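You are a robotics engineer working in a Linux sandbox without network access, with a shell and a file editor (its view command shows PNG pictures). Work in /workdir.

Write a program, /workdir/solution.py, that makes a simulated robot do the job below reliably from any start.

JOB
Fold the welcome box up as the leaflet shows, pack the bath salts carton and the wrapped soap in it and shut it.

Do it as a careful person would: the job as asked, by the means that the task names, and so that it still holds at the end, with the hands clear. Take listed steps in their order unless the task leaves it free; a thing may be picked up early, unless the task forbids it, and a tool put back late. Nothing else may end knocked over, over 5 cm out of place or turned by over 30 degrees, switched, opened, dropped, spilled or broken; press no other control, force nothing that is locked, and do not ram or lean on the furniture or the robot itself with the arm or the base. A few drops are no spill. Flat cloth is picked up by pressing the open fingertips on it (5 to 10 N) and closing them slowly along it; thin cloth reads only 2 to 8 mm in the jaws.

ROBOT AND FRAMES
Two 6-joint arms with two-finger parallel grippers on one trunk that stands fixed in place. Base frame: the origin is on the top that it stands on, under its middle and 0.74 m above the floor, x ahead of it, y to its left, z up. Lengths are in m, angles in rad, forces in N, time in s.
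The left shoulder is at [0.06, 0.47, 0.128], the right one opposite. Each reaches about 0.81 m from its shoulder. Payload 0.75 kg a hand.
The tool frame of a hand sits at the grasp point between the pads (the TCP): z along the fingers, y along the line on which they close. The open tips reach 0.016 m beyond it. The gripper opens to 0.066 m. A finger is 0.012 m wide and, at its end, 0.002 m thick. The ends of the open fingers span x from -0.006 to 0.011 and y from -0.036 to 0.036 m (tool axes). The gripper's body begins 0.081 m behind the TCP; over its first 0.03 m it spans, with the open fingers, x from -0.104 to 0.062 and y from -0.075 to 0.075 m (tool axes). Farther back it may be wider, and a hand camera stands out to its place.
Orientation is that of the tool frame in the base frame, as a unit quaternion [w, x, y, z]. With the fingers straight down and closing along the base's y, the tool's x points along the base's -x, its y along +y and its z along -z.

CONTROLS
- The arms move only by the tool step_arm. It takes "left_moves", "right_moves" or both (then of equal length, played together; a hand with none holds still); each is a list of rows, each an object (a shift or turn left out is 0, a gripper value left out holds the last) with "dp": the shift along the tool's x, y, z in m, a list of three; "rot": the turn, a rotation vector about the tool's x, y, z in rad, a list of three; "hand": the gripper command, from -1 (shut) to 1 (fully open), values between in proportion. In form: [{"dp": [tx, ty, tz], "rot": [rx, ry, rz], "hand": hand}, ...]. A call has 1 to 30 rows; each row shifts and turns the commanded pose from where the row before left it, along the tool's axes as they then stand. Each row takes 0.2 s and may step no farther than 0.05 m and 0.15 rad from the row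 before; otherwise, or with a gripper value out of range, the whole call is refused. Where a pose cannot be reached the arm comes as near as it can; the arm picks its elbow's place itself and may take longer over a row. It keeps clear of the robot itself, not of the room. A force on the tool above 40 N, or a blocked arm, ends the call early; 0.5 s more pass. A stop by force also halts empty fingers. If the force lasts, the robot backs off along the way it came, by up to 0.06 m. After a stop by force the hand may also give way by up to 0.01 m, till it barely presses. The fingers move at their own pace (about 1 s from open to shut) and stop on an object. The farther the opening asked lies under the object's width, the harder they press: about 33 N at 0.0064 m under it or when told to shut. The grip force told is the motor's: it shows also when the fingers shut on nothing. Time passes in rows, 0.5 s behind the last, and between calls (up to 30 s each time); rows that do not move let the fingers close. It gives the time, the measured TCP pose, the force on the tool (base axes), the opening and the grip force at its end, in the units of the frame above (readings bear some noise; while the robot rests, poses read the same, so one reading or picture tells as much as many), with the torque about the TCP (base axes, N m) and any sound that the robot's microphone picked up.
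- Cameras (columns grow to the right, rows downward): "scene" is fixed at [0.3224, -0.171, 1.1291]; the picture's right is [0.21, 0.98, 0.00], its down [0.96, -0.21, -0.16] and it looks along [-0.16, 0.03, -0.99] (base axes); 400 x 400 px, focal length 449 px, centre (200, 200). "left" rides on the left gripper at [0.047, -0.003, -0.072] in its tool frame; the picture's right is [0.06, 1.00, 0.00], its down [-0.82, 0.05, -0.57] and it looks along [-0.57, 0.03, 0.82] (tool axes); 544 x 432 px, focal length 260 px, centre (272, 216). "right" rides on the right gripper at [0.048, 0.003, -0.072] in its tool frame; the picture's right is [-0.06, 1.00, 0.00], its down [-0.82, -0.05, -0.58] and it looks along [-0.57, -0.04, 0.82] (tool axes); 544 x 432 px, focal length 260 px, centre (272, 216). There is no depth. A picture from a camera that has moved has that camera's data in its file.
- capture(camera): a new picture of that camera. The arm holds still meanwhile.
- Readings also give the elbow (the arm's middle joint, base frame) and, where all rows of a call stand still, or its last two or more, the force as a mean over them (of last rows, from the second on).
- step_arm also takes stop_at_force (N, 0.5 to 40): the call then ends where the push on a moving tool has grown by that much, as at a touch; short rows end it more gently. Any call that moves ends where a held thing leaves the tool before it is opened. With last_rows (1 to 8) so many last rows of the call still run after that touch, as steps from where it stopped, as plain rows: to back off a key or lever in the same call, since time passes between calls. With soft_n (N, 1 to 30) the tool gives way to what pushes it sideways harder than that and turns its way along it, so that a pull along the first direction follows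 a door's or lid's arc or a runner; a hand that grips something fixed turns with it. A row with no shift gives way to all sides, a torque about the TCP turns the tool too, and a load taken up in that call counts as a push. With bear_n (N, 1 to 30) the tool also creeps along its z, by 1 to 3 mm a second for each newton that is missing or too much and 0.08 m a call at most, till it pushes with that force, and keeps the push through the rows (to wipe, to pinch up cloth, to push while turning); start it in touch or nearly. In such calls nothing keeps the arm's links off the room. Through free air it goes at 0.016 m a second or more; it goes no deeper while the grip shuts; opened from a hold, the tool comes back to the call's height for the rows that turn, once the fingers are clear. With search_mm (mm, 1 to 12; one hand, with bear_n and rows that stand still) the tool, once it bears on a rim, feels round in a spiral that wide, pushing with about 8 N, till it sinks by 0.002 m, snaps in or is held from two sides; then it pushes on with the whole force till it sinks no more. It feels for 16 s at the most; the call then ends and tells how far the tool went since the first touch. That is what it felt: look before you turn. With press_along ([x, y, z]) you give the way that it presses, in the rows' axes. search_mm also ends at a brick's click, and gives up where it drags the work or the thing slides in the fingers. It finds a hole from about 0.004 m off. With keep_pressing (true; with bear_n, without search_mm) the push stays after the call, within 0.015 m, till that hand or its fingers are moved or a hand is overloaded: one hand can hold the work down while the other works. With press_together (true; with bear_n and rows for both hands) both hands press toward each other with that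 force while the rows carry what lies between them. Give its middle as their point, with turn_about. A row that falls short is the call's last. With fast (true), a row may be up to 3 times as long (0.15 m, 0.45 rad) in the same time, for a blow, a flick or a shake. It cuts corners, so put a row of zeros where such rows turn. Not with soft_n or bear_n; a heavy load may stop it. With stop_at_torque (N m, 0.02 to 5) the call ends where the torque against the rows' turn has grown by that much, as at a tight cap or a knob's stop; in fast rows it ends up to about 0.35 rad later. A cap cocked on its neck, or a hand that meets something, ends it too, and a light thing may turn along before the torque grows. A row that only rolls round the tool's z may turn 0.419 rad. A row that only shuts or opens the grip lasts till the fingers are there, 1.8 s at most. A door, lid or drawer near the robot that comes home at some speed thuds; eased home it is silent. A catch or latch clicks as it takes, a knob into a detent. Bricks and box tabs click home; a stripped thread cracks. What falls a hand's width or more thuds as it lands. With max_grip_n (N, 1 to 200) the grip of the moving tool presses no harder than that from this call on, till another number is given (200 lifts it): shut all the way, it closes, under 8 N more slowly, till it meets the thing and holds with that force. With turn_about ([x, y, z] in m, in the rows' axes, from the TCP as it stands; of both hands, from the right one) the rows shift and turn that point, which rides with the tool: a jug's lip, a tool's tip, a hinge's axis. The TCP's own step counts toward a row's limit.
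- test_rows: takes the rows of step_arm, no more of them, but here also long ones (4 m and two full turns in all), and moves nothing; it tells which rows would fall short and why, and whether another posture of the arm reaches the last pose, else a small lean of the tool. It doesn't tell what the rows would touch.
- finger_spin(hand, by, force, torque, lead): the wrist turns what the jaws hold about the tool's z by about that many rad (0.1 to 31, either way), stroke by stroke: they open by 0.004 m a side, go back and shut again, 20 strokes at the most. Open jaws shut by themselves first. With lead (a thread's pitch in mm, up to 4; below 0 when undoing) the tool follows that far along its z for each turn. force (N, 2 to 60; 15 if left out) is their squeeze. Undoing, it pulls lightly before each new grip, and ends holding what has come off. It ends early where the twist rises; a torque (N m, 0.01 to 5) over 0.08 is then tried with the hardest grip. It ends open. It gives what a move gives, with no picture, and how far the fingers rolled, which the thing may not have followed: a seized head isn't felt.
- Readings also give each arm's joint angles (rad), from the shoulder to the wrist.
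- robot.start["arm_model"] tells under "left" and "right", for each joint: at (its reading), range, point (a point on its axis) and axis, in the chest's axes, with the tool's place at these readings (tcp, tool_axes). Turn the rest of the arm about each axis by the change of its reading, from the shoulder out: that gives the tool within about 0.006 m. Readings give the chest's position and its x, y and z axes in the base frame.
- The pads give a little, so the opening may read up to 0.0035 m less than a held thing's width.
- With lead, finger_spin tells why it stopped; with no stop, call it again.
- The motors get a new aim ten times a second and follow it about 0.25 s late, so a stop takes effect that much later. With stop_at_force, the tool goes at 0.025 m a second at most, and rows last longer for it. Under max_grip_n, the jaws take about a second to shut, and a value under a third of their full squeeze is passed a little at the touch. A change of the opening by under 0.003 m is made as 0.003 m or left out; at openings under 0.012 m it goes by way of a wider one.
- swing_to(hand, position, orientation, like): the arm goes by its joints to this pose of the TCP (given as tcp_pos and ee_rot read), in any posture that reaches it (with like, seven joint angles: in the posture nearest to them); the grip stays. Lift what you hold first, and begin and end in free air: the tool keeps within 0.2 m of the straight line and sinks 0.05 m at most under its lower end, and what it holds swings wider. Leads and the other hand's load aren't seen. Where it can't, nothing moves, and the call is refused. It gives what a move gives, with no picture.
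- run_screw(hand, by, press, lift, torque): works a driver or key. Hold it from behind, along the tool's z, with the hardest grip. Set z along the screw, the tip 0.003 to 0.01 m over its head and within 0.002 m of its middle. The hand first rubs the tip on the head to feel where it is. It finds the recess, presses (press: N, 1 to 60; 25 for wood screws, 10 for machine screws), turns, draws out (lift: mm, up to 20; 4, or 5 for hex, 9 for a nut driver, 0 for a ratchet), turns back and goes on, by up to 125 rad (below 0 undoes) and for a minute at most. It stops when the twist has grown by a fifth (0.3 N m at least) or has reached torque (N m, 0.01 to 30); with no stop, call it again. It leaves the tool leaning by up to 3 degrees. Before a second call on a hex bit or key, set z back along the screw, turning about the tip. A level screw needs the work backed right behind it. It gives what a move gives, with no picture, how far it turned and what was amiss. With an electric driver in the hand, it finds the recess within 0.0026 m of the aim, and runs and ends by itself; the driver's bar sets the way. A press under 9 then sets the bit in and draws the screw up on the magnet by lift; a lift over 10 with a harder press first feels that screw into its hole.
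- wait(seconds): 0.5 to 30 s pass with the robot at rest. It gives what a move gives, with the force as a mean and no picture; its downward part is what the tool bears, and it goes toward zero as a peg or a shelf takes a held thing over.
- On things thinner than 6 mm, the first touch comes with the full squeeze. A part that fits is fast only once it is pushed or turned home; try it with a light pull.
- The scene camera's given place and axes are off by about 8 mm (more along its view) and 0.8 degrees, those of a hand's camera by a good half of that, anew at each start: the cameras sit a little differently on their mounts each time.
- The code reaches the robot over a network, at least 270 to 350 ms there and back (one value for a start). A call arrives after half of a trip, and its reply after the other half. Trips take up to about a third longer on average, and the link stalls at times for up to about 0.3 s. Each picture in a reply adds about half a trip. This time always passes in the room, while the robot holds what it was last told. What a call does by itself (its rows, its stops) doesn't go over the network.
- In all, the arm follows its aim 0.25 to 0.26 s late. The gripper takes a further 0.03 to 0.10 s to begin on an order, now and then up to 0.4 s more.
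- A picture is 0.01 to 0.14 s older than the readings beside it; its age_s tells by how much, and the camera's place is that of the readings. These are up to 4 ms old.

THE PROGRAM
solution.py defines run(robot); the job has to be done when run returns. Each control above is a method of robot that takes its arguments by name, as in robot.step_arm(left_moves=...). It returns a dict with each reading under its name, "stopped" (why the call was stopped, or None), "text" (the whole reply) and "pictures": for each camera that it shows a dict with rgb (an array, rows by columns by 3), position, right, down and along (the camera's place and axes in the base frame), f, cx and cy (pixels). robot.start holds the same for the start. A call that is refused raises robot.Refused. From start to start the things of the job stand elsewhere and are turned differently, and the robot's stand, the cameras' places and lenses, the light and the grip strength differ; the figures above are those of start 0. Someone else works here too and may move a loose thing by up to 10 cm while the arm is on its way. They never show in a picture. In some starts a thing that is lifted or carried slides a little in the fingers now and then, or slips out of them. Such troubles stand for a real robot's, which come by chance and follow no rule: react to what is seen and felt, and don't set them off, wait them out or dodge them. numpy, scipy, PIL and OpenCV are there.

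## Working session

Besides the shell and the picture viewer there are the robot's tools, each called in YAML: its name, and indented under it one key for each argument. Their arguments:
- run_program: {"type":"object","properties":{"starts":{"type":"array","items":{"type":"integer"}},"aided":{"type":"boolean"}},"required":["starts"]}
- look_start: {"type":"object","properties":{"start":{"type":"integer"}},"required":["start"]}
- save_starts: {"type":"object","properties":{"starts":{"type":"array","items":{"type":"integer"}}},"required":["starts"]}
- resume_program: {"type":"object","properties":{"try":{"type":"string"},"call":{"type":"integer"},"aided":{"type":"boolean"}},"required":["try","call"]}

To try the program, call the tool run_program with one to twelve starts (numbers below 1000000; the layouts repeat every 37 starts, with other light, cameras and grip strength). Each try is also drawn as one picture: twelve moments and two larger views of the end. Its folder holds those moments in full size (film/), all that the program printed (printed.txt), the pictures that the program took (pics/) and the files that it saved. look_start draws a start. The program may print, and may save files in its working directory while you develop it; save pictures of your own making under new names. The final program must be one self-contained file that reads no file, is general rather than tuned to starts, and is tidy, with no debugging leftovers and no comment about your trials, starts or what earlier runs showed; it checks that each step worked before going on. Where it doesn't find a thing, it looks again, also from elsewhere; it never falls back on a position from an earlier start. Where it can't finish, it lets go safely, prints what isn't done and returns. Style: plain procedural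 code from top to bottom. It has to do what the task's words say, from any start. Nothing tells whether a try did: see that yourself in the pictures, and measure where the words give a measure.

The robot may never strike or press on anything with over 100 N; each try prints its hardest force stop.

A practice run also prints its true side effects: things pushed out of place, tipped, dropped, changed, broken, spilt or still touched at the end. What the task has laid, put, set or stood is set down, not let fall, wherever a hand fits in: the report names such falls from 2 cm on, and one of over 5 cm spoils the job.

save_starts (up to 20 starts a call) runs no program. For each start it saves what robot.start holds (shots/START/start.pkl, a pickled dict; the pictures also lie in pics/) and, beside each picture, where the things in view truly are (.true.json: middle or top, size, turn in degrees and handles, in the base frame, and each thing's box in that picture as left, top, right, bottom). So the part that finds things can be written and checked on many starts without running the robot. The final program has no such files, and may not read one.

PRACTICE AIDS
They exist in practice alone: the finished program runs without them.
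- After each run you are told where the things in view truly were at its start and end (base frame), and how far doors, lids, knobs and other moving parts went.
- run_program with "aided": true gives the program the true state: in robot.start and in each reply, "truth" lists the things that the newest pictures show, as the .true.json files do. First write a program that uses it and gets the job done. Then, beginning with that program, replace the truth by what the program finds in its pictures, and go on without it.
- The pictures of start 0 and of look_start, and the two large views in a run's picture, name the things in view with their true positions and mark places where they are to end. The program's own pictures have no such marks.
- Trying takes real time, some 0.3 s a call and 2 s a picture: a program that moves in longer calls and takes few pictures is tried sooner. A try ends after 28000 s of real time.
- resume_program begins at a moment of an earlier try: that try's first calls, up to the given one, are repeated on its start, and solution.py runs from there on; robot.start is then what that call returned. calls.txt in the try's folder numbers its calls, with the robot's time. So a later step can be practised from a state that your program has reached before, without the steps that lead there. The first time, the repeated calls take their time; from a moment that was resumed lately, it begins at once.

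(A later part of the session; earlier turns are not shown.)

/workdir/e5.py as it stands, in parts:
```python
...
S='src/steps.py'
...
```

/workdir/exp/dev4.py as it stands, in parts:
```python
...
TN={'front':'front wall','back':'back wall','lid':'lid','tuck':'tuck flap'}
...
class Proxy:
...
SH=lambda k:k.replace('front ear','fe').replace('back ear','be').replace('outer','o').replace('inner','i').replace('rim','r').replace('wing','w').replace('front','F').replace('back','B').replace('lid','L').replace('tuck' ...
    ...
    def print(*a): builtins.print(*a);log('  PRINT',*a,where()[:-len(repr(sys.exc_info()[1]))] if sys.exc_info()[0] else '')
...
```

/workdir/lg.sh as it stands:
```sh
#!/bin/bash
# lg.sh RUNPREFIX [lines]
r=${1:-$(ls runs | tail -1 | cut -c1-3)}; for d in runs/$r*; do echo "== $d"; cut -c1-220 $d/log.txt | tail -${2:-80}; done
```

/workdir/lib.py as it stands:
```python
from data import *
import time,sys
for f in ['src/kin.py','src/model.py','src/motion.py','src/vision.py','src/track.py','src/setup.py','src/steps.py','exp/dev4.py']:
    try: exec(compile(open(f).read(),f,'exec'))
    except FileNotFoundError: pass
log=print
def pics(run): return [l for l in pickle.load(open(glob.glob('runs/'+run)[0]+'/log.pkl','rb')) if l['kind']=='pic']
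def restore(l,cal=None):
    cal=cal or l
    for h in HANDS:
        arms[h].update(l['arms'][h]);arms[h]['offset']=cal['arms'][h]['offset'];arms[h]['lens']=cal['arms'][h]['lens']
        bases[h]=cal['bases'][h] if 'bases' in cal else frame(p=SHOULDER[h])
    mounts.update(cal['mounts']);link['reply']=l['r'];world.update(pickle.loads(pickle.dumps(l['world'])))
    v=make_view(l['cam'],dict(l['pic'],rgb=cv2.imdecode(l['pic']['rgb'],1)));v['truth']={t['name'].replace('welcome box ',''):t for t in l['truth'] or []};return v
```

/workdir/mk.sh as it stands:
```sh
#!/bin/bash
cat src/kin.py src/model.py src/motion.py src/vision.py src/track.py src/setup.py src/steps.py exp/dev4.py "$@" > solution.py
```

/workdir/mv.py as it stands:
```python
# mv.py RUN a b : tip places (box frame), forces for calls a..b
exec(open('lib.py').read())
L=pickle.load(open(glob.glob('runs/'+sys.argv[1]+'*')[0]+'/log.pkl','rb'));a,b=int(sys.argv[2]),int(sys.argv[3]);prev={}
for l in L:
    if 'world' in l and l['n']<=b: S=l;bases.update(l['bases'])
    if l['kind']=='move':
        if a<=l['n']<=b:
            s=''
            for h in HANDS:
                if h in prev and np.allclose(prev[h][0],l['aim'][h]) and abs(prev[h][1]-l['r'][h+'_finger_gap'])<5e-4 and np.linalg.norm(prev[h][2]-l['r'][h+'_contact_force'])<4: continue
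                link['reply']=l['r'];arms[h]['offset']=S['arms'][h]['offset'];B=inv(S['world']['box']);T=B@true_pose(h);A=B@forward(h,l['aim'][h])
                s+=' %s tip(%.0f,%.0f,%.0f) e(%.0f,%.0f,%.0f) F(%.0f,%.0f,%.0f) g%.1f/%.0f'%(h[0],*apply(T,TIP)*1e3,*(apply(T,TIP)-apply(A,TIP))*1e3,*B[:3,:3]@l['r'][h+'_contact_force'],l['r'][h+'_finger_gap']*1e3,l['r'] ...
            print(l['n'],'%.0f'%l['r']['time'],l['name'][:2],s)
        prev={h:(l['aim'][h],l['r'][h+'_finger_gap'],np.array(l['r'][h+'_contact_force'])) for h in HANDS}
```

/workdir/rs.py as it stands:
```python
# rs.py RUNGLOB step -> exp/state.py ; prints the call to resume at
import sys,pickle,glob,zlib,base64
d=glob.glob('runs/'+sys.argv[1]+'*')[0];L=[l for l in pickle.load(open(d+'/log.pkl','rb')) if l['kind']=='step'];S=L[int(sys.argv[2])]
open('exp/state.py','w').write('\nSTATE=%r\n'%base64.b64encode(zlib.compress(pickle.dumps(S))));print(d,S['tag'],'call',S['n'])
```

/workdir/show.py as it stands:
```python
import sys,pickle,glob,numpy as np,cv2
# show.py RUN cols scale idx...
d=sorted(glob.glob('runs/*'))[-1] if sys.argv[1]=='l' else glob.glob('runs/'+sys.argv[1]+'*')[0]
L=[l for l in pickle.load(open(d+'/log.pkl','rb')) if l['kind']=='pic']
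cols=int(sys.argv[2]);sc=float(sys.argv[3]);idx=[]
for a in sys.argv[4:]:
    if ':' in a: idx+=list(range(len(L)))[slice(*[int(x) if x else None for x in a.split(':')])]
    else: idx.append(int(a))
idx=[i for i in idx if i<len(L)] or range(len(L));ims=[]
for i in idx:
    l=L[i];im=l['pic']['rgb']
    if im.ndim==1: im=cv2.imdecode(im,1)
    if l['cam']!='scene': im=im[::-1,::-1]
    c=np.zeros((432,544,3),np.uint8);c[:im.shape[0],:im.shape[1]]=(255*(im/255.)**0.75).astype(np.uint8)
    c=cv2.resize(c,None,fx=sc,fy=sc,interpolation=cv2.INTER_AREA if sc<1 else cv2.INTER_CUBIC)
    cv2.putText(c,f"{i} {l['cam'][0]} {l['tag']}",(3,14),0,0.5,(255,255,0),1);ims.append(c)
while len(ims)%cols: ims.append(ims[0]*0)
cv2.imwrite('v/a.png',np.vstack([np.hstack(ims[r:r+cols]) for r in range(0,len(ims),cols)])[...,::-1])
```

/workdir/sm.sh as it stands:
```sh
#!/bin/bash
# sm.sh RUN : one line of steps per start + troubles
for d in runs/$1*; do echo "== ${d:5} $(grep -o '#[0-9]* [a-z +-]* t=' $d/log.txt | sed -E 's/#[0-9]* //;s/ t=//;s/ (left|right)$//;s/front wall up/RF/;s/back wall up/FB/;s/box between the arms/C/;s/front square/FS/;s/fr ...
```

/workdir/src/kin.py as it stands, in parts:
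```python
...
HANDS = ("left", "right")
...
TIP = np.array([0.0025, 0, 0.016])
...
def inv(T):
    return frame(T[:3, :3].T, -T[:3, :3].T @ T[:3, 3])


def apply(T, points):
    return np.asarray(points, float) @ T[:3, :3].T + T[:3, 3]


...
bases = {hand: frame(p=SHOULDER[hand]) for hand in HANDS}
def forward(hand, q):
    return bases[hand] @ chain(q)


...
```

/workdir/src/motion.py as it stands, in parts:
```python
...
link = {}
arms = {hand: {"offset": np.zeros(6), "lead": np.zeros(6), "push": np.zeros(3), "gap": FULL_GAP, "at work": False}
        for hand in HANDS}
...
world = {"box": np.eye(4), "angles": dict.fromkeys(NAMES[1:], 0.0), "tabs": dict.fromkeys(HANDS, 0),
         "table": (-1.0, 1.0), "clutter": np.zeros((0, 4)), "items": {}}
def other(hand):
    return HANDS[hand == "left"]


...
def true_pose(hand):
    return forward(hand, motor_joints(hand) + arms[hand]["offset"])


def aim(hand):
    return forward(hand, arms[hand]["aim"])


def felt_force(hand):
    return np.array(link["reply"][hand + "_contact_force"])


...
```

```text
truly, at the start (base frame, m): welcome box middle [0.113, -0.15, 0.001], turned -110.0 degrees; bath salts carton middle [0.101, 0.134, 0.009], turned 103.0 degrees; welcome box inside top [0.117, -0.151, 0.002], turned -110.0 degrees; wrapped soap middle [0.412, 0.095, 0.009], turned -36.0 degrees; guest shampoo miniature middle [0.44, 0.25, 0.028], turned 171.0 degrees; welcome box left inner wall middle [0.172, 0.016, 0.001], turned to 0.0 degrees (shut 90.0, open 0.0); welcome box left back ear middle [0.228, -0.076, 0.001], turned to 0.0 degrees (shut 90.0, open 0.0); welcome box left lid wing middle [0.306, -0.114, 0.001], turned to 0.0 degrees (shut 90.0, open 0.0); welcome box left wall top middle [0.162, -0.013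, 0.001], turned to 0.0 degrees (shut 90.0, open 0.0); welcome box left outer wall middle [0.152, -0.042, 0.001], turned to -0.0 degrees (shut 90.0, open 0.0); welcome box lid middle [0.271, -0.206, 0.001], turned to -0.0 degrees (shut 90.0, open 0.0); welcome box tuck flap middle [0.346, -0.233, 0.001], turned to -0.0 degrees (shut 90.0, open 0.0); leaflet middle [0.524, -0.191, 0.133], turned -85.0 degrees; welcome box back wall middle [0.193, -0.178, 0.001], turned to -0.0 degrees (shut 90.0, open 0.0); welcome box right lid wing middle [0.239, -0.3, 0.001], turned to 0.0 degrees (shut 90.0, open 0.0); welcome box right back ear middle [0.155, -0.279, 0.001], turned to 0.0 degrees (shut 90.0, open 0.0)
truly, at the end (base frame, m): welcome box middle [0.176, -0.018, 0.001], turned -91.0 degrees; welcome box left wall top middle [0.177, 0.066, 0.058], turned to 87.7 degrees (shut 90.0, open 0.0); welcome box right wall top middle [0.174, -0.102, 0.058], turned to 88.4 degrees (shut 90.0, open 0.0); welcome box left lid wing middle [0.176, 0.056, 0.035], turned to 99.0 degrees (shut 90.0, open 0.0); welcome box right lid wing middle [0.174, -0.092, 0.035], turned to 98.2 degrees (shut 90.0, open 0.0); welcome box left outer wall middle [0.177, 0.068, 0.03], turned to 89.6 degrees (shut 90.0, open 0.0); welcome box left inner wall middle [0.177, 0.063, 0.03], turned to 92.2 degrees (shut 90.0, open 0.0); welcome box right outer wall middle [0.174, -0.104, 0.03], turned to 89.5 degrees (shut 90.0, open 0.0); welcome box right inner wall middle [0.174, -0.099, 0.03], turned to 91.2 degrees (shut 90.0, open 0.0); welcome box lid middle [0.176, -0.018, 0.056], turned to 91.0 degrees (shut 90.0, open 0.0); welcome box front wall middle [0.119, -0.017, 0.029], turned to 89.3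 degrees (shut 90.0, open 0.0); welcome box back wall middle [0.231, -0.019, 0.03], turned to 91.1 degrees (shut 90.0, open 0.0); guest shampoo miniature middle [0.44, 0.25, 0.028], turned 171.0 degrees
truly, parts that move: welcome box left inner wall turns from 90 (shut) to 0 (open) degrees: 0 at the start, -2.4 to 108.1 on the way, 92.2 at the end; welcome box left back ear turns from 90 (shut) to 0 (open) degrees: 0 at the start, 0 to 145.7 on the way, 89.5 at the end; welcome box left lid wing turns from 90 (shut) to 0 (open) degrees: 0 at the start, 0 to 172 on the way, 99 at the end; welcome box left wall top turns from 90 (shut) to 0 (open) degrees: 0 at the start, -2.6 to 99.7 on the way, 87.7 at the end; welcome box left outer wall turns from 90 (shut) to 0 (open) degrees: -0 at the start, -6 to 90.4 on the way, 89.6 at the end; welcome box lid turns from 90 (shut) to 0 (open) degrees: -0 at the start, -23.9 to 91 on the way, 91 at the end; welcome box tuck flap turns from 90 (shut) to 0 (open) degrees: -0 at the start, -2.6 to 120.1 on the way, 88.6 at the end; welcome box back wall turns from 90 (shut) to 0 (open) degrees: -0 at the start, -0 to 141.1 on the way, 91.1 at the end

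start 150: the program ran to its end; ended at 369 s after 220 calls; force stops 1, the hardest at 40 N; side effects: hk gift is still touched; hk gift left side is still touched; picture: runs/071_start150/film.png
truly, at the start (base frame, m): welcome box middle [0.056, -0.204, 0.001], turned -58.0 degrees; bath salts carton middle [0.2, 0.104, 0.009], turned 129.0 degrees; welcome box inside top [0.059, -0.202, 0.002], turned -58.0 degrees; wrapped soap middle [0.361, 0.076, 0.009], turned 6.0 degrees; leaflet middle [0.495, -0.205, 0.133], turned -102.0 degrees; guest shampoo miniature middle [0.44, 0.25, 0.028], turned 171.0 degrees; welcome box right inner wall middle [0.149, -0.353, 0.001], turned to 0.0 degrees (shut 90.0, open 0.0); welcome box right lid wing middle [0.252, -0.198, 0.001], turned to 0.0 degrees (shut 90.0, open 0.0); welcome box right back ear middle [0.184, -0.252, 0.001], turned to 0.0 degrees (shut 90.0, open 0.0); welcome box right wall top middle [0.133, -0.327, 0.001], turned to 0.0 degrees (shut 90.0, open 0.0); welcome box right outer wall middle [0.117, -0.301, 0.001], turned to -0.0 degrees (shut 90.0, open 0.0); welcome box lid middle [0.198, -0.115, 0.001], turned to -0.0 degrees (shut 90.0, open 0.0); welcome box right front ear middle [0.043, -0.34, 0.001], turned to -0.0 degrees (shut 90.0, open 0.0); welcome box back wall middle [0.128, -0.159, 0.001], turned to -0.0 degrees (shut 90.0, open 0.0); welcome box tuck flap middle [0.266, -0.073, 0.001], turned to -0.0 degrees (shut 90.0, open 0.0)
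truly, at the end (base frame, m): welcome box middle [0.008, -0.104, 0.036], turned -123.0 degrees; bath salts carton middle [0.322, 0.223, 0.009], turned 131.0 degrees; welcome box inside top [0.004, -0.102, 0.034], turned -123.0 degrees; wrapped soap middle [0.242, 0.318, 0.009], turned 7.0 degrees; welcome box front wall middle [0.062, -0.139, 0.072], turned to -60.8 degrees (shut 90.0, open 0.0); welcome box right front ear middle [0.004, -0.23, 0.071], turned to 1.2 degrees (shut 90.0, open 0.0); welcome box left front ear middle [0.12, -0.048, 0.069], turned to 1.3 degrees (shut 90.0, open 0.0); welcome box tuck flap middle [0.118, -0.176, 0.002], turned to 0.7 degrees (shut 90.0, open 0.0); leaflet middle [0.495, -0.205, 0.133], turned -102.0 degrees; guest shampoo miniature middle [0.44, 0.25, 0.028], turned 171.0 degrees; welcome box left inner wall middle [0.102, 0.044, 0.036], turned to 0.0 degrees (shut 90.0, open 0.0); welcome box lid middle [0.051, -0.132, 0.002], turned to 25.0 degrees (shut 90.0, open 0.0); welcome box right lid wing middle [-0.001, -0.216, 0.003], turned to 1.2 degrees (shut 90.0, open 0.0); welcome box right outer wall middle [-0.054, -0.2, 0.037], turned to -0.7 degrees (shut 90.0, open 0.0); welcome box left wall top middle [0.086, 0.018, 0.036], turned to -0.0 degrees (shut 90.0, open 0.0); welcome box left lid wing middle [0.105, -0.05, 0.001], turned to 1.2 degrees (shut 90.0, open 0.0)
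truly, parts that move: welcome box right inner wall turns from 90 (shut) to 0 (open) degrees: 0 at the start, -5.7 to 0 on the way, -0.2 at the end; welcome box right lid wing turns from 90 (shut) to 0 (open) degrees: 0 at the start, 0 to 1.2 on the way, 1.2 at the end; welcome box right back ear turns from 90 (shut) to 0 (open) degrees: 0 at the start, -11.5 to 1.1 on the way, -9.3 at the end; welcome box right wall top turns from 90 (shut) to 0 (open) degrees: 0 at the start, -6 to 0 on the way, -0.4 at the end; welcome box right outer wall turns from 90 (shut) to 0 (open) degrees: -0 at the start, -9 to 0.6 on the way, -0.7 at the end; welcome box lid turns from 90 (shut) to 0 (open) degrees: -0 at the start, -0 to 29.6 on the way, 25 at the end; welcome box right front ear turns from 90 (shut) to 0 (open) degrees: -0 at the start, -0 to 1.2 on the way, 1.2 at the end; welcome box back wall turns from 90 (shut) to 0 (open) degrees: -0 at the start, -0.5 to 148.1 on the way, 145.3 at the end
back wall up: stopped in row 13 (right hand): the force on the tool passed its limit at 40 N (the readings are from after the stop); the commanded pose is now the measured one

start 151: the program ran to its end; ended at 1299 s after 802 calls; force stops 0; side effects: none; picture: runs/071_start151/film.png
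truly, at the start (base frame, m): welcome box middle [0.038, -0.194, 0.001], turned -115.0 degrees; bath salts carton middle [0.212, 0.24, 0.009], turned -174.0 degrees; welcome box inside top [0.042, -0.196, 0.002], turned -115.0 degrees; wrapped soap middle [0.324, 0.088, 0.009], turned 144.0 degrees; leaflet middle [0.499, -0.213, 0.133], turned -85.0 degrees; welcome box tuck flap middle [0.263, -0.3, 0.001], turned to -0.0 degrees (shut 90.0, open 0.0); welcome box lid middle [0.19, -0.266, 0.001], turned to -0.0 degrees (shut 90.0, open 0.0); welcome box left lid wing middle [0.234, -0.177, 0.001], turned to 0.0 degrees (shut 90.0, open 0.0); guest shampoo miniature middle [0.44, 0.25, 0.028], turned 171.0 degrees; welcome box right lid wing middle [0.15, -0.356, 0.001], turned to 0.0 degrees (shut 90.0, open 0.0); welcome box back wall middle [0.115, -0.23, 0.001], turned to -0.0 degrees (shut 90.0, open 0.0); welcome box left back ear middle [0.159, -0.132, 0.001], turned to 0.0 degrees (shut 90.0, open 0.0); welcome box right back ear middle [0.067, -0.327, 0.001], turned to 0.0 degrees (shut 90.0, open 0.0); welcome box left outer wall middle [0.087, -0.091, 0.001], turned to -0.0 degrees (shut 90.0, open 0.0); welcome box left wall top middle [0.1, -0.063, 0.001], turned to 0.0 degrees (shut 90.0, open 0.0); welcome box left inner wall middle [0.113, -0.035, 0.001], turned to 0.0 degrees (shut 90.0, open 0.0)
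truly, at the end (base frame, m): welcome box right wall top middle [0.19, -0.092, 0.058], turned to 88.9 degrees (shut 90.0, open 0.0); welcome box left wall top middle [0.189, 0.075, 0.058], turned to 88.9 degrees (shut 90.0, open 0.0); welcome box right lid wing middle [0.189, -0.083, 0.035], turned to 97.9 degrees (shut 90.0, open 0.0); welcome box left lid wing middle [0.188, 0.066, 0.035], turned to 98.2 degrees (shut 90.0, open 0.0); welcome box right outer wall middle [0.19, -0.094, 0.03], turned to 89.5 degrees (shut 90.0, open 0.0); welcome box left outer wall middle [0.189, 0.078, 0.03], turned to 89.6 degrees (shut 90.0, open 0.0); welcome box right inner wall middle [0.19, -0.089, 0.03], turned to 90.6 degrees (shut 90.0, open 0.0); welcome box left inner wall middle [0.189, 0.073, 0.03], turned to 91.0 degrees (shut 90.0, open 0.0); welcome box lid middle [0.189, -0.008, 0.056], turned to 91.1 degrees (shut 90.0, open 0.0); welcome box front wall middle [0.133, -0.009, 0.029], turned to 89.4 degrees (shut 90.0, open 0.0); welcome box back wall middle [0.245, -0.008, 0.03], turned to 91.1 degrees (shut 90.0, open 0.0); guest shampoo miniature middle [0.44, 0.25, 0.028], turned 171.0 degrees; leaflet middle [0.499, -0.213, 0.133], turned -85.0 degrees
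truly, parts that move: welcome box tuck flap turns from 90 (shut) to 0 (open) degrees: -0 at the start, -3.6 to 119.6 on the way, 88.5 at the end; welcome box lid turns from 90 (shut) to 0 (open) degrees: -0 at the start, -23.2 to 91.1 on the way, 91.1 at the end; welcome box left lid wing turns from 90 (shut) to 0 (open) degrees: 0 at the start, 0 to 170.3 on the way, 98.2 at the end; welcome box right lid wing turns from 90 (shut) to 0 (open) degrees: 0 at the start, -0.9 to 170.7 on the way, 97.9 at the end; welcome box back wall turns from 90 (shut) to 0 (open) degrees: -0 at the start, -0.6 to 141.5 on the way, 91.1 at the end; welcome box left back ear turns from 90 (shut) to 0 (open) degrees: 0 at the start, 0 to 145.6 on the way, 89.5 at the end; welcome box right back ear turns from 90 (shut) to 0 (open) degrees: 0 at the start, -0.2 to 148 on the way, 89.5 at the end; welcome box left outer wall turns from 90 (shut) to 0 (open) degrees: -0 at the start, -1.3 to 90.5 on the way, 89.6 at the end
```

```bash
cd /workdir; ./sm.sh 071 3; for s in 128 141 150; do ./lg.sh 071_start$s 100 | grep -v "^ *File\|^    \|~~" | head -24 | cut -c1-170; done
```

```text
== 071_start126 RF RF RF FB C front fe+ be+ fe- be- S+ S+ S- pB pW w+ w- tuck q+ q- L end  t=1212
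== 071_start128 RF RF RF RF RF FB  t=271
207   ! ['heard: thud']
    raise Trouble("the box is not in sight")
<run_path>.Trouble: the box is not in sight
== 071_start130 RF RF RF RF FB C front fe+ be+ fe- be- S+ S- pB pW w+ w- tuck q+ q- L end  t=1214
== 071_start141 RF RF RF fB RF RF RF FB FB FB FB FB FB FB FB FB FB FB FB FB  t=631
112   PRINT front wall up: the bath salts carton is no longer where it was do_job raise_front clear_way set_aside put 
220   PRINT back wall up: no room to fold the back wall do_job fold_back tipping_place 
225   PRINT back wall up: no room to fold the back wall do_job fold_back tipping_place 
== 071_start144 RF RF RF RF FB FB C front fe- be- fe+ be+ S- S- S+ pB pW w- w+ tuck q- q+ L end  t=1305
== 071_start145 RF RF FB FB C front fe+ be+ fe- be- S+ S- pB pW w+ w- tuck q+ q- L end  t=1186
== 071_start146 RF RF RF RF FB FB C C front fe- be- C fe+ be+ S- S+ pB pW fW pW w- w+ tuck q- q+ L end  t=1446
596   PRINT wrapped soap packed: the wrapped soap is no longer where it was do_job pack put 
== 071_start147 RF RF RF RF FB FB C C front fe- be- fe+ be+ S- S+ pB pW fW pW fW pW w- C w+ tuck q- q+ L end  t=1497
558   PRINT wrapped soap packed: the wrapped soap is no longer where it was do_job pack put 
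586   PRINT wrapped soap packed: the wrapped soap is no longer where it was do_job pack put 
== 071_start148 RF RF RF FB C front fe+ be+ fe- be- S+ S+ S- pB pW w+ w- tuck q+ q- L end  t=1180
== 071_start149 RF RF RF RF RF FB FB C C front fe- be- fe+ be+ S- S+ pB pW w- w+ tuck q- q+ L end  t=1321
== 071_start150 RF RF RF RF FB FB  t=281
205   ! ['stopped in row 13 (right hand): the force on the tool passed its limit at 40 N (the readin']
205   PRINT back wall up: stopped in row 13 (right hand): the force on the tool passed its limit at 40 N (the readings are from after the stop); the c
    raise Trouble("the box is not in sight")
== 071_start151 RF RF RF RF FB FB C C front fe- be- C fe+ be+ S- S+ pB pW w- w+ tuck q- q+ L end  t=1298
== runs/071_start128
65 ready [0.215 0.076 1.349] edge 0.385 {'b': array([ 0.196, -0.228, -0.411]), 'w': array([ 0.055, -0.145, -0.353])}
65 #0 front wall up t=96 cpu=13 p22
82   look 0.50 (215,76,77) err(-0,0,0) F=0/0
82 #1 front wall up t=134 cpu=23 p27
99   look 0.50 (215,76,77) err(-0,0,0) F=0/0
99 #2 front wall up t=166 cpu=29 p32
122   look 0.51 (321,-31,81) err(-2,0,-0) F=2/0
122 #3 front wall up t=201 cpu=33 p37
144   look 0.51 (332,-43,81) err(-1,-0,-1) F=1/0
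144 #4 front wall up t=233 cpu=38 p42
162   look 0.52 (328,-44,81) err(-2,1,0) F=55/56
162 #5 back wall up t=271 cpu=43 p47
177   look 0.50 (337,-50,83) err(-1,-1,-0) F=90/89
181   look 0.50 (341,-50,82) err(-0,0,-0)
207   ! ['heard: thud']
219 Traceback (most recent call last):
<run_path>.Trouble: the box is not in sight

== runs/071_start141
60 ready [ 0.025 -0.163 -2.166] edge -0.131 {'b': array([ 0.118,  0.199, -0.352]), 'w': array([ 0.311,  0.083, -0.323])}
60 #0 front wall up t=82 cpu=13 p22
81   look 0.53 (25,-163,-124) err(-0,0,-0) F=0/0
81 #1 front wall up t=121 cpu=19 p27
105   look 0.53 (25,-163,-124) err(-0,0,-0) F=0/0
105 #2 front wall up t=167 cpu=27 p32
112   PRINT front wall up: the bath salts carton is no longer where it was do_job raise_front clear_way set_aside put 
121   look 0.53 (25,-163,-124) err(0,0,-0) F=0/0
121 #3 bath salts carton found bath salts carton t=193 cpu=31 p37
137   look 0.54 (25,-163,-124) err(-0,0,-0)
137 #4 front wall up t=214 cpu=33 p43
158   look 0.51 (-52,-196,-122) err(1,1,1) F=0/0
158 #5 front wall up t=244 cpu=37 p48
188   look 0.49 (-55,-213,-122) err(0,0,0) F=0/0
188 #6 front wall up t=290 cpu=41 p53
204   look 0.49 (-55,-212,-122) err(-0,1,1) F=55/56
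204 #7 back wall up t=321 cpu=44 p58
220   look 0.54 (62,-157,-123) err(0,2,1) F=54/55 B=0/0
220 #8 back wall up t=352 cpu=50 p63
220   PRINT back wall up: no room to fold the back wall do_job fold_back tipping_place 
225   look 0.54 (62,-157,-122) err(0,2,1) F=54/55 B=0/0
225 #9 back wall up t=383 cpu=77 p66
225   PRINT back wall up: no room to fold the back wall do_job fold_back tipping_place 
== runs/071_start150
64 ready [ 0.058 -0.204 -1.002] edge -0.080 {'b': array([ 0.2  ,  0.105, -0.852]), 'w': array([0.359, 0.08 , 0.117])}
64 #0 front wall up t=87 cpu=13 p22
81   look 0.51 (58,-203,-58) err(-0,1,-0) F=0/0
81 #1 front wall up t=121 cpu=19 p27
98   look 0.52 (58,-203,-58) err(-0,0,-0) F=0/0
98 #2 front wall up t=153 cpu=26 p32
123   look 0.52 (-53,-193,-61) err(0,-0,0) F=0
123 #3 front wall up t=189 cpu=30 p37
137   FORCE right [4.1, 0.8, 17.0]
149   look 0.56 (-50,-192,-62) err(-1,0,0) F=56/55
149 #4 back wall up t=239 cpu=32 p42
172   look 0.53 (82,-144,-116) err(0,-0,-0) F=56/56 B=0/-0
172 #5 back wall up t=281 cpu=36 p47
205   ! ['stopped in row 13 (right hand): the force on the tool passed its limit at 40 N (the readin']
205   FORCE right [6.0, -12.8, 12.8]
205   PRINT back wall up: stopped in row 13 (right hand): the force on the tool passed its limit at 40 N (the readings are from after the stop); the commanded pose is now
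220 Traceback (most recent call last):
<run_path>.Trouble: the box is not in sight
```

```bash
cd /workdir && python3 mv.py 071_start128 186 209 | cut -c1-140; echo; python3 mv.py 071_start150 186 210 | cut -c1-140; echo; grep -n "back wall up" runs/071_start149/log.txt; python3 mv.py 071_start149 222 236 | cut -c1-140; ls runs/071_start150/film; python3 show.py 071_start150 3 1.0 49 50 51
```

```text
186 319 sw  l tip(54,106,53) e(-1,2,1) F(2,1,1) g1.1/0
187 320 st  l tip(54,107,12) e(-1,2,-0) F(-1,0,1) g1.1/0
188 322 st  l tip(55,106,7) e(-0,1,0) F(-0,-0,2) g1.1/0
189 323 st  l tip(56,106,5) e(1,1,-1) F(-1,-0,2) g1.1/0
190 324 st  l tip(56,106,4) e(1,2,-0) F(1,1,3) g1.1/0
191 325 st  l tip(56,106,4) e(1,1,1) F(2,1,4) g1.1/0
192 326 st  l tip(55,106,4) e(0,1,1) F(2,2,4) g0.7/0
193 327 st  l tip(55,106,3) e(-0,1,1) F(3,1,12) g0.4/0
194 332 st  r tip(-46,69,149) e(-1,-5,1) F(4,-2,3) g1.1/33
195 333 st 
196 334 st  r tip(-45,75,149) e(-1,1,0) F(4,-2,10) g1.1/33
197 336 st  l tip(71,133,40) e(0,0,-0) F(-3,-1,-2) g1.1/0
198 337 st  l tip(90,163,82) e(1,0,-1) F(-4,-1,-2) g1.1/0
199 339 st  l tip(91,163,81) e(2,1,-2) F(-3,-1,-1) g65.5/0
200 342 sw  l tip(291,163,329) e(0,-1,-0) F(-0,-0,-1) g65.5/0
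201 344 st  r tip(-49,164,96) e(-4,5,-9) F(1,2,6) g1.1/33
202 347 wa 
203 351 st  r tip(-48,11,126) e(-3,3,-13) F(-3,1,2) g1.1/33
204 352 st  r tip(-45,7,130) e(-1,-0,-10) F(0,-0,-1) g1.1/33
205 356 st  r tip(-46,-63,40) e(-2,-6,2) F(2,-3,3) g1.1/33
206 362 st  r tip(-48,-80,34) e(-3,-5,0) F(-2,1,0) g1.4/33
207 364 st  r tip(-46,-77,34) e(-1,-3,0) F(-1,4,-0) g32.4/0
208 365 st  r tip(-55,-102,80) e(-0,-2,-1) F(-5,6,-2) g32.4/0
209 367 sw  l tip(165,-46,215) e(0,-0,0) F(1,4,-2) g65.5/0

186 308 sw  l tip(-247,99,255) e(0,-0,0) F(-1,-3,-0) g2.2/0
187 310 sw  l tip(-56,129,53) e(1,-1,1) F(-3,-4,0) g2.2/0
188 312 st  l tip(-56,128,9) e(1,-2,-3) F(1,-0,2) g2.2/0
189 313 st  l tip(-56,128,5) e(1,-3,-2) F(-1,-0,2) g2.2/0
190 314 st  l tip(-56,128,5) e(1,-3,-1) F(-1,0,0) g2.2/0
191 315 st  l tip(-56,128,4) e(1,-2,-0) F(-1,0,2) g2.2/0
192 316 st  l tip(-56,128,4) e(1,-2,0) F(-0,2,6) g1.8/0
193 317 st  l tip(-56,129,4) e(1,-2,-0) F(-0,2,11) g1.2/0
194 322 st  r tip(46,73,150) e(1,-3,1) F(5,-1,8) g1.2/33
195 323 st 
196 324 st  r tip(47,76,149) e(2,0,1) F(3,1,16) g1.2/33
197 326 st  l tip(-89,140,42) e(-1,1,0) F(4,6,-1) g2.2/0
198 327 st  l tip(-124,146,79) e(-1,-1,-5) F(0,2,-2) g2.2/0
199 329 st  l tip(-124,147,83) e(-1,-1,-2) F(4,6,-0) g66.0/0
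200 332 sw  l tip(-425,-57,328) e(-0,0,-1) F(1,2,2) g66.0/0
201 334 st  r tip(49,161,100) e(4,1,-5) F(2,-1,4) g1.2/33
202 337 wa 
203 341 st  r tip(46,11,136) e(1,2,-3) F(0,1,5) g1.2/33
204 342 st  r tip(45,9,136) e(0,0,-3) F(1,1,1) g1.2/33
205 346 st  r tip(44,-39,68) e(-1,17,31) F(9,11,13) g4.0/32
206 348 st  r tip(48,-45,69) e(3,-6,1) F(1,1,2) g31.8/1
207 350 st  r tip(66,-48,123) e(2,-7,4) F(-0,-0,-1) g31.6/0
208 352 sw  l tip(-191,-110,239) e(-1,-0,-1) F(0,1,1) g66.0/0
209 353 st  r tip(66,-49,125) e(2,-8,5) F(1,-0,-2) g65.6/0
210 355 sw  r tip(147,-85,215) e(-0,-0,-0) F(0,3,-2) g65.6/0

12:165 #5 back wall up t=262 cpu=37 p47
14:181 #6 back wall up t=292 cpu=42 p52
222 375 sw  r tip(159,-52,324) e(1,-1,-1) F(-0,-0,-2) g34.9/0
223 377 sw  r tip(229,-261,382) e(-1,0,-2) F(-0,0,2) g34.9/0
224 379 sw  r tip(56,-234,385) e(-0,1,-2) F(-0,0,0) g34.9/0
225 382 sw  r tip(96,-36,160) e(1,-0,-1) F(-0,-1,2) g34.9/0
226 383 sw  r tip(64,-99,72) e(1,2,-0) F(0,2,1) g34.9/0
229 386 st  r tip(45,-76,32) e(0,-0,-0) F(-0,-0,2) g34.9/0
230 387 st  r tip(44,-75,31) e(-1,1,-1) F(-1,-2,3) g1.1/33
231 392 st  r tip(-46,-37,32) e(0,-0,0) F(1,2,0) g1.1/33
232 394 st  r tip(-47,-36,33) e(-0,0,1) F(2,3,0) g32.0/0
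233 395 st  r tip(-20,-58,75) e(0,-1,-1) F(-1,1,-3) g32.0/0
234 397 sw  l tip(-228,-104,214) e(-1,-0,-1) F(-0,0,1) g65.9/0
235 398 st  r tip(-20,-59,77) e(0,-1,1) F(-1,0,-1) g65.9/0
236 400 sw  r tip(24,-7,185) e(1,-1,-1) F(-2,-2,1) g65.9/0
00_0s.png
01_20s.png
02_57s.png
03_80s.png
04_104s.png
05_123s.png
06_162s.png
07_201s.png
08_239s.png
09_268s.png
10_353s.png
11_369s.png
```

View /workdir/v/a.png

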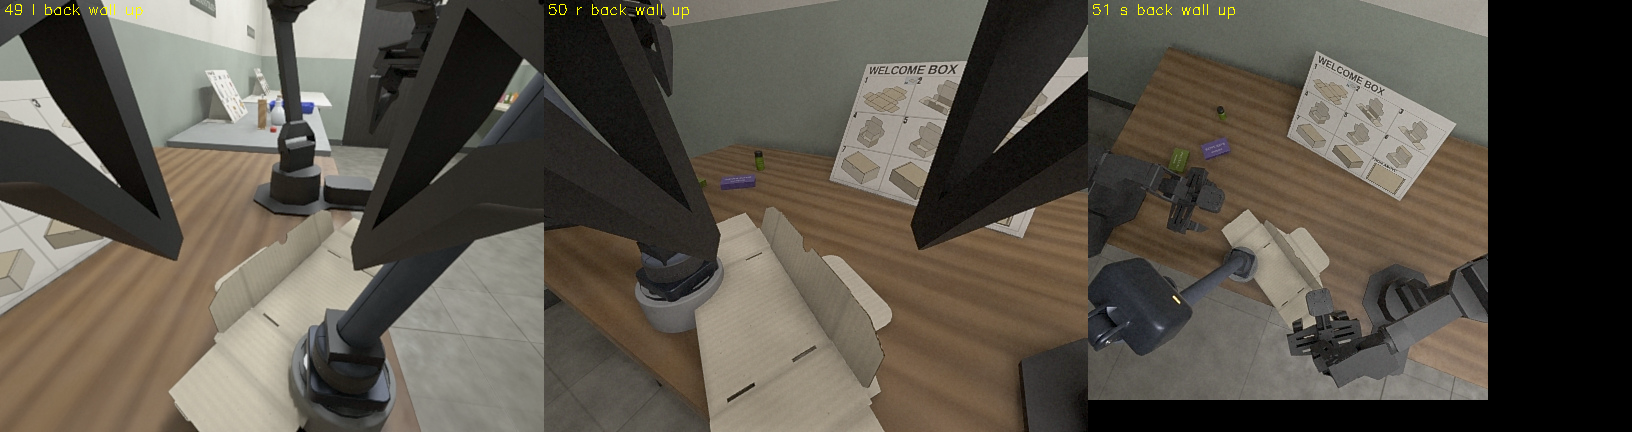

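View /workdir/runs/071_start128/film.png

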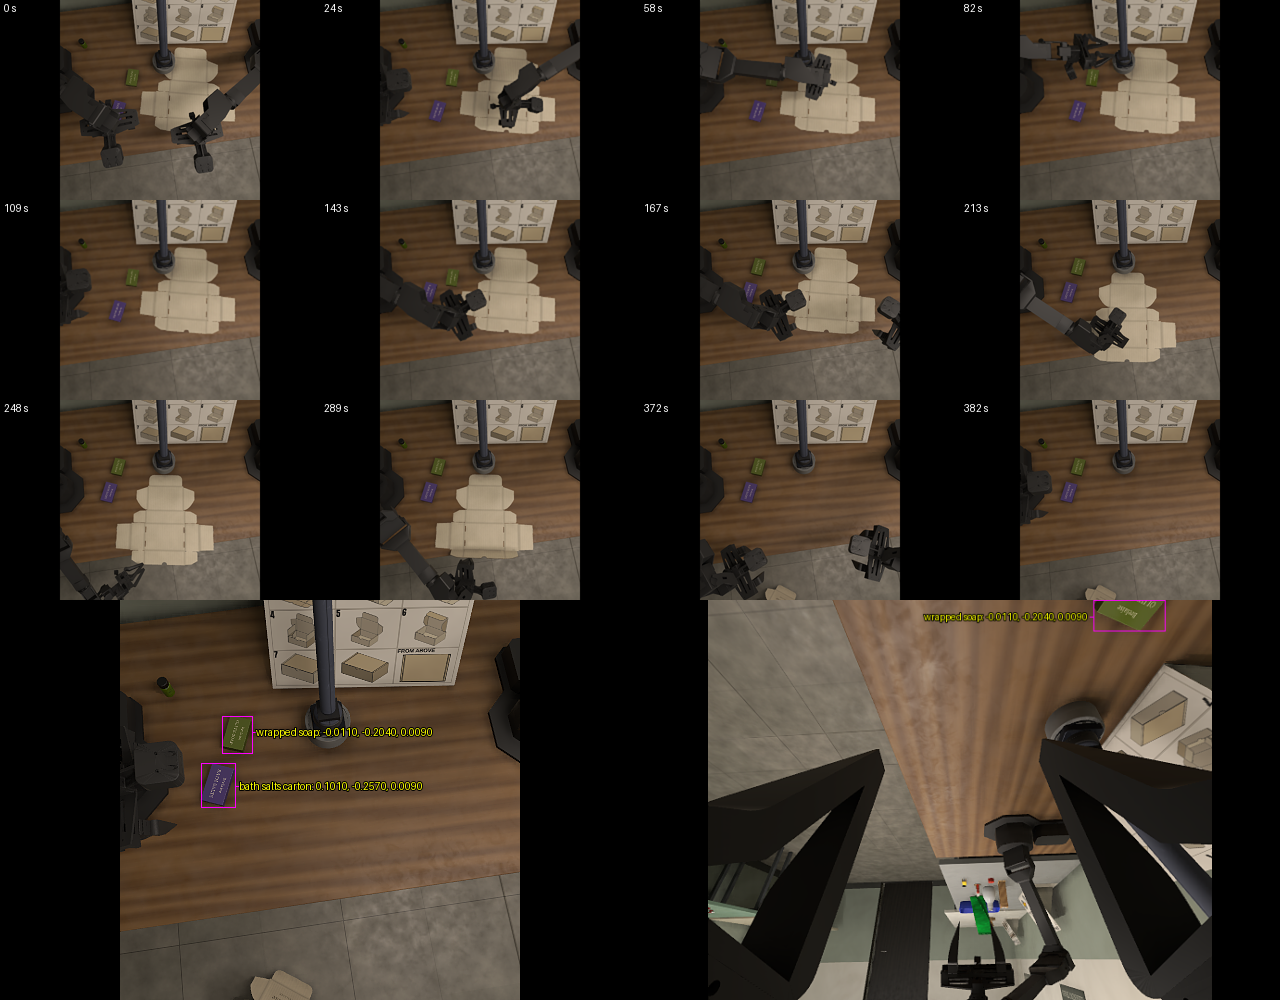

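```bash
cd /workdir && cat > st3.py <<'E'
exec(open('lib.py').read())
for d in sorted(glob.glob('runs/'+sys.argv[1]+'*')):
    L=pickle.load(open(d+'/log.pkl','rb'));tag=''
    for i,l in enumerate(L):
        if 'world' in l: S=l;bases.update(S['bases'])
        if l['kind']=='step': tag=l['tag'];M=[]
        if l['kind']=='move' and 'back wall' in tag and l['name']=='wait':
            M=[m for m in L[:i] if m['kind']=='move'][-9:]+[m for m in L[i+1:] if m['kind']=='move'][:4];B=inv(S['world']['box'])
            hand=[h for h in HANDS if l['r'][h+'_grasp_force']>10][0];s=''
            for m in M[:4]+M[8:]:
                link['reply']=m['r'];arms[hand]['offset']=S['arms'][hand]['offset'];t,a=apply(B@true_pose(hand),TIP)*1e3,apply(B@forward(hand,m['aim'][hand]),TIP)*1e3
                s+=' (%3.0f %3.0f F%2.0f)'%(t[1]-a[1],t[2]-a[2],m['r'][hand+'_contact_force'][2])
            print(d[5:],hand[0],'AB'[S['world']['facing']>0],s)
E
python3 st3.py '0[67][91]' | grep -v ^061
cat > exp/h3.py <<'E'

def peek(tag,keys,cams=('left','right','scene')):
    D['tag']=tag;n=D['n']
    for c in cams: link['robot'].capture(camera=c)
    T=D['truth'];loc=lambda k:(apply(inv(world['box'])@D['OFF'],T[k]['centre'])*1000).round()[1:]
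    log('   ',tag,*['%s=%.0f@%s'%(SH(k),T[TN[k]]['now'],loc(TN[k])) for k in keys if TN[k] in T and T[TN[k]]['n']>n],'box',loc('welcome box'),'p%d'%D['pics'])
_lead=lead
def lead(hand,states):
    if len(states)<4 or 'back' not in D['tag'] or states[0][1]['back']==states[-1][1]['back']: return _lead(hand,states)
    n=7 if states[0][1]['back']<1 else 3
    for k in range(0,len(states),n):
        _lead(hand,states[k:k+n]);a=world['angles'];B=inv(world['box'])
        peek('back %.0f front %.0f e%s F%.0f'%(a['back'],a['front'],((apply(B@true_pose(hand),TIP)-apply(B@aim(hand),TIP))[1:]*1e3).round(),felt_force(hand)[2]),['front','back','lid','tuck'],('scene',other(hand)))
STOP=lambda s,tries:tries[s[0]]>D.setdefault('t0',tries[s[0]]) or 'back' not in s[0]
E
python3 rs.py 071_start150 5; ./mk.sh exp/state.py exp/h3.py
```

```text
069_start119 r A  (  1   0 F-0) (  1   0 F-1) ( -3   0 F 5) ( -1   0 F 9) (  1  -3 F 3) ( -8   6 F14) ( -7   5 F 6) ( -0   1 F 3) (  0  -0 F 0)
069_start121 r A  ( -4  -1 F 4) ( -2  -2 F 6) (  0  -3 F11) (  1  -3 F10) (  1  -5 F 4) ( -5   0 F11) ( -2   1 F-1) (  0  -1 F 2) (  1  -2 F 1)
069_start126 l B  (  0   1 F-0) ( -5   2 F 3) ( -3  -0 F 7) ( -2  -0 F 9) (  2  -6 F 5) ( -4   2 F11) ( -5   2 F 3) ( -1  -0 F 2) (  1  -0 F 1)
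069_start127 l B  ( -0   2 F-2) ( -2   1 F-0) ( -1  -0 F 5) (  1  -1 F 6) (  4  -6 F 3) ( -4  -1 F 5) ( -3  -1 F-0) (  1   1 F 2) ( -0  -0 F 1)
069_start128 r B  ( -1  -0 F 3) ( -5   1 F 1) ( -1  -0 F 5) (  1  -1 F 8) (  4  -7 F 5) (-10   5 F15) (-11   5 F 7) ( -1   0 F 2) (  0   0 F-0)
069_start128 l B  (-16   6 F12) (-15   6 F11) (-15   5 F 9) (-14   4 F 8) (  0  -9 F 3) ( 10   1 F12) (  2   5 F 3) ( -1   2 F 4) ( 24  15 F 8)
069_start130 l B  ( -5   2 F 2) ( -4   1 F 4) ( -3  -1 F 4) ( -2  -1 F 7) (  4 -11 F 3) ( -7  -5 F 3) ( -1  -7 F-1) ( -0  -0 F 2) ( -0   0 F 1)
069_start131 r A  (  0   0 F-0) ( -3   1 F 4) ( -1   1 F12) ( -0   1 F12) (  1  -4 F 4) ( -9   5 F16) ( -9   6 F 9) ( -2   1 F 2) ( -1   1 F 2)
069_start134 l B  ( -3   4 F 1) ( -2  -1 F 4) (  2  -3 F11) (  2  -3 F 7) (  5 -10 F 2) ( -4 -12 F 3) ( -3 -12 F 1) (  0   0 F 2) ( -1  -0 F 0)
069_start138 r A  ( -0   1 F-0) (  0   1 F-1) ( -3   2 F 5) ( -1   1 F11) (  1  -3 F 3) ( -9   7 F16) ( -9   7 F 9) (  1   1 F 2) ( -1   0 F 2)
069_start139 r A  ( -2   0 F 0) ( -3   0 F 3) ( -1  -2 F 3) ( -0  -2 F10) (  0  -8 F 3) ( -8   2 F17) ( -5   0 F 1) ( -0   0 F 2) (  1  -0 F-1)
069_start144 r A  (  1   0 F 0) (  1   0 F 0) ( -3   1 F 4) ( -2   1 F14) (  0  -6 F 1) (  1  -6 F 2) ( -1  -2 F-2) (  1   0 F 2) (  3   0 F 1)
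069_start145 l B  (  1   2 F-0) (  0   2 F-1) ( -5   2 F 3) ( -4   1 F 9) (  3  -5 F 5) ( -5   5 F12) ( -6   4 F 6) ( -1   1 F 2) (  0   1 F 0)
071_start126 l B  (  0   1 F-0) ( -6   1 F 4) ( -5  -0 F 6) ( -4  -0 F11) (  4  -7 F 5) ( -4   1 F11) ( -5   2 F 4) (  1   0 F 2) (  1  -0 F-0)
071_start128 r B  ( -2   0 F 1) ( -5   1 F 3) ( -3   1 F 5) (  1   0 F10) (  5  -9 F 6) (  3 -13 F 2) ( -0 -10 F-1) ( -6   2 F 3) ( -5   0 F 0)
071_start130 l B  ( -0   1 F-1) ( -0   1 F-1) ( -4   1 F 2) ( -1   0 F 9) (  3  -4 F 2) ( -6   2 F 9) ( -5   2 F 4) (  1   0 F 3) ( -0   0 F-0)
071_start144 r A  ( -2   1 F 4) ( -0  -0 F 6) (  1  -1 F12) (  1  -1 F12) (  1  -6 F 3) ( -7   5 F16) ( -6   4 F 4) ( -1   1 F 2) (  1  -0 F 2)
071_start145 l B  (  1   1 F-1) (  1   2 F-0) ( -5   2 F 2) ( -2   0 F10) (  3  -5 F 5) ( -5   4 F11) ( -5   4 F 5) ( -1   1 F 2) (  0   0 F 1)
071_start146 r A  (  1  -1 F-1) (  1  -1 F-1) ( -3  -0 F 4) ( -2  -2 F10) (  1  -3 F 2) ( -2  -1 F 4) ( -1  -0 F-1) ( -0  -0 F 1) (  3   0 F 0)
071_start147 r A  (  0   0 F-0) (  0   0 F 0) ( -4   1 F 7) ( -4   1 F13) (  0  -3 F 2) ( -3  -2 F 3) ( -1  -1 F 0) (  1   1 F 4) ( -0   1 F 2)
071_start148 l B  (  0   2 F-1) ( -2   1 F 1) ( -0  -2 F 7) (  1  -2 F 7) (  7  -8 F 2) (-10  -1 F 8) ( -6  -1 F 1) ( -1   1 F 2) ( -0   0 F 0)
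071_start149 r A  ( -3   0 F 2) ( -2  -1 F 5) ( -0  -1 F 6) (  0  -2 F11) (  0  -9 F 3) ( -8   2 F15) ( -3   1 F 1) ( -0  -0 F 2) (  1   0 F 0)
071_start150 r A  (  1   1 F-0) ( -3   1 F 8) ( -0   1 F10) (  0   1 F16) (  1  -5 F 4) (  2  -3 F 5) (  0  -3 F 1) ( 17  31 F13) ( -6   1 F 2)
071_start151 r A  (  0   1 F-1) ( -2   2 F 6) ( -1   1 F16) ( -0   1 F15) (  1  -3 F 5) ( -3   2 F 4) ( -2   2 F 0) (  0   0 F 8) ( -1   1 F 1)
runs/071_start150 back wall up call 172
```

resume_program:
  try: "071_start150"
  call: 172
  aided: true

```text
start 150: the program ran to its end; ended at 392 s after 93 calls; force stops 0; side effects: none; picture: runs/072_start150/film.png
truly, at the start (base frame, m): welcome box middle [0.056, -0.204, 0.001], turned -58.0 degrees; bath salts carton middle [0.2, 0.104, 0.009], turned 129.0 degrees; welcome box inside top [0.059, -0.202, 0.002], turned -58.0 degrees; wrapped soap middle [0.361, 0.076, 0.009], turned 6.0 degrees; leaflet middle [0.495, -0.205, 0.133], turned -102.0 degrees; guest shampoo miniature middle [0.44, 0.25, 0.028], turned 171.0 degrees; welcome box right inner wall middle [0.149, -0.353, 0.001], turned to 0.0 degrees (shut 90.0, open 0.0); welcome box right lid wing middle [0.252, -0.198, 0.001], turned to 0.0 degrees (shut 90.0, open 0.0); welcome box right back ear middle [0.184, -0.252, 0.001], turned to 0.0 degrees (shut 90.0, open 0.0); welcome box right wall top middle [0.133, -0.327, 0.001], turned to 0.0 degrees (shut 90.0, open 0.0); welcome box right outer wall middle [0.117, -0.301, 0.001], turned to -0.0 degrees (shut 90.0, open 0.0); welcome box lid middle [0.198, -0.115, 0.001], turned to -0.0 degrees (shut 90.0, open 0.0); welcome box right front ear middle [0.043, -0.34, 0.001], turned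 to -0.0 degrees (shut 90.0, open 0.0); welcome box back wall middle [0.128, -0.159, 0.001], turned to -0.0 degrees (shut 90.0, open 0.0); welcome box tuck flap middle [0.266, -0.073, 0.001], turned to -0.0 degrees (shut 90.0, open 0.0)
truly, at the end (base frame, m): welcome box middle [0.08, -0.146, 0.001], turned -117.0 degrees; bath salts carton middle [0.322, 0.223, 0.009], turned 131.0 degrees; welcome box inside top [0.083, -0.148, 0.002], turned -117.0 degrees; wrapped soap middle [0.242, 0.318, 0.009], turned 7.0 degrees; welcome box right front ear middle [-0.032, -0.21, 0.024], turned to 0.0 degrees (shut 90.0, open 0.0); welcome box right lid wing middle [0.123, -0.278, 0.106], turned to 1.0 degrees (shut 90.0, open 0.0); welcome box right wall top middle [0.014, -0.275, 0.002], turned to -0.1 degrees (shut 90.0, open 0.0); welcome box right inner wall middle [0.0, -0.302, 0.002], turned to 0.1 degrees (shut 90.0, open 0.0); welcome box left front ear middle [0.066, -0.018, 0.024], turned to 1.1 degrees (shut 90.0, open 0.0); welcome box right outer wall middle [0.028, -0.248, 0.001], turned to 0.6 degrees (shut 90.0, open 0.0); welcome box front wall middle [0.016, -0.114, 0.025], turned to 57.4 degrees (shut 90.0, open 0.0); welcome box right back ear middle [0.09, -0.272, 0.026], turned to 0.6 degrees (shut 90.0, open 0.0); welcome box tuck flap middle [0.192, -0.202, 0.18], turned to 0.2 degrees (shut 90.0, open 0.0); welcome box lid middle [0.167, -0.19, 0.105], turned to 3.9 degrees (shut 90.0, open 0.0); welcome box left lid wing middle [0.212, -0.102, 0.106], turned to 1.0 degrees (shut 90.0, open 0.0); welcome box left inner wall middle [0.159, 0.011, 0.001], turned to 0.0 degrees (shut 90.0, open 0.0)
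truly, parts that move: welcome box right inner wall turns from 90 (shut) to 0 (open) degrees: 0 at the start, -7.7 to 10 on the way, 0.1 at the end; welcome box right lid wing turns from 90 (shut) to 0 (open) degrees: 0 at the start, 0 to 1 on the way, 1 at the end; welcome box right back ear turns from 90 (shut) to 0 (open) degrees: 0 at the start, 0 to 0.6 on the way, 0.6 at the end; welcome box right wall top turns from 90 (shut) to 0 (open) degrees: 0 at the start, -7.7 to 10.3 on the way, -0.1 at the end; welcome box right outer wall turns from 90 (shut) to 0 (open) degrees: -0 at the start, -8.6 to 1 on the way, 0.6 at the end; welcome box lid turns from 90 (shut) to 0 (open) degrees: -0 at the start, -0 to 13 on the way, 3.9 at the end; welcome box right front ear turns from 90 (shut) to 0 (open) degrees: -0 at the start, -0 to -0 on the way, 0 at the end; welcome box back wall turns from 90 (shut) to 0 (open) degrees: -0 at the start, -0.5 to 119.6 on the way, 66 at the end
```

```bash
cd /workdir && ./lg.sh 072 40
```

```text
== runs/072_start150
173 #0 back wall up t=284 cpu=1 p0
200     back 30 front 60 e[-3. -1.] F-2 F=68@[-44.  85.] B=10@[86.  7.] L=13@[169.   1.] T=0@[250.   1.] box [ 7. 36.] p4
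203     back 65 front 25 e[-8.  1.] F0 F=36@[ -2. 132.] B=48@[87.  6.] L=9@[170.   1.] T=0@[250.   2.] box [28. 57.] p6
206     back 100 front -10 e[-5.  2.] F6 F=-5@[ 71. 141.] B=96@[86.  2.] L=0@[169.   2.] T=0@[249.   2.] box [63. 58.] p8
215     back 115 front -14 e[ 3. -4.] F6 F=-19@[110. 126.] B=120@[79.  1.] L=2@[161.   3.] T=0@[242.   6.] box [78. 50.] p10
218     back 130 front -18 e[ 1. -5.] F2 F=-22@[139. 108.] L=3@[160.   2.] T=0@[240.   2.] box [88. 42.] p12
221     back 140 front -20 e[ 1. -5.] F2 F=-25@[156.  93.] L=5@[161.   1.] T=0@[241.   1.] box [96. 37.] p14
225     back 130 front -18 e[ 3. -6.] F1 F=-26@[140. 108.] L=5@[158.   3.] T=0@[237.   4.] box [88. 44.] p16
228     back 115 front -14 e[ 2. -2.] F2 F=-20@[109. 129.] L=5@[156.   4.] T=0@[236.   6.] box [73. 54.] p18
231     back 100 front -10 e[ 2. -5.] F1 F=-24@[ 74. 134.] L=4@[139.   3.] T=0@[220.   6.] box [51. 55.] p20
234     back 85 front 5 e[ 3. -3.] F8 F=-16@[ 49. 138.] L=4@[134.   5.] T=0@[214.  11.] box [35. 55.] p22
237     back 70 front 20 e[-4.  6.] F18 F=7@[ 12. 140.] B=84@[50.  1.] L=4@[134.   5.] box [16. 57.] p24
240     back 65 front 25 e[-7.  8.] F18 F=16@[ -1. 138.] B=78@[50.  1.] L=4@[133.   5.] box [ 9. 56.] p26
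244     back 50 front 40 e[-3.  5.] F3 F=37@[-22. 119.] B=66@[73.  7.] L=4@[153.  28.] box [11. 46.] p28
247     back 35 front 55 e[1. 1.] F4 F=54@[-37.  95.] B=66@[79. 15.] L=4@[149.  59.] box [ 8. 34.] p30
250     back 20 front 70 e[0. 1.] F3 F=68@[-51.  68.] B=66@[75. 21.] L=4@[131.  83.] box [ 3. 21.] p32
253     back 5 front 85 e[0. 1.] F2 B=66@[69. 26.] L=4@[108. 100.] T=0@[143. 172.] box [-1.  6.] p34
256     back 0 front 90 e[-0.  1.] F2 B=66@[67. 27.] L=4@[ 98. 104.] T=0@[127. 179.] box [-1.  2.] p36
265   look 0.53 (81,-145,-116) err(-1,-1,-0) F=58/57 B=68
265 #1 box between the arms t=390 cpu=7 p39
265 stopped
```

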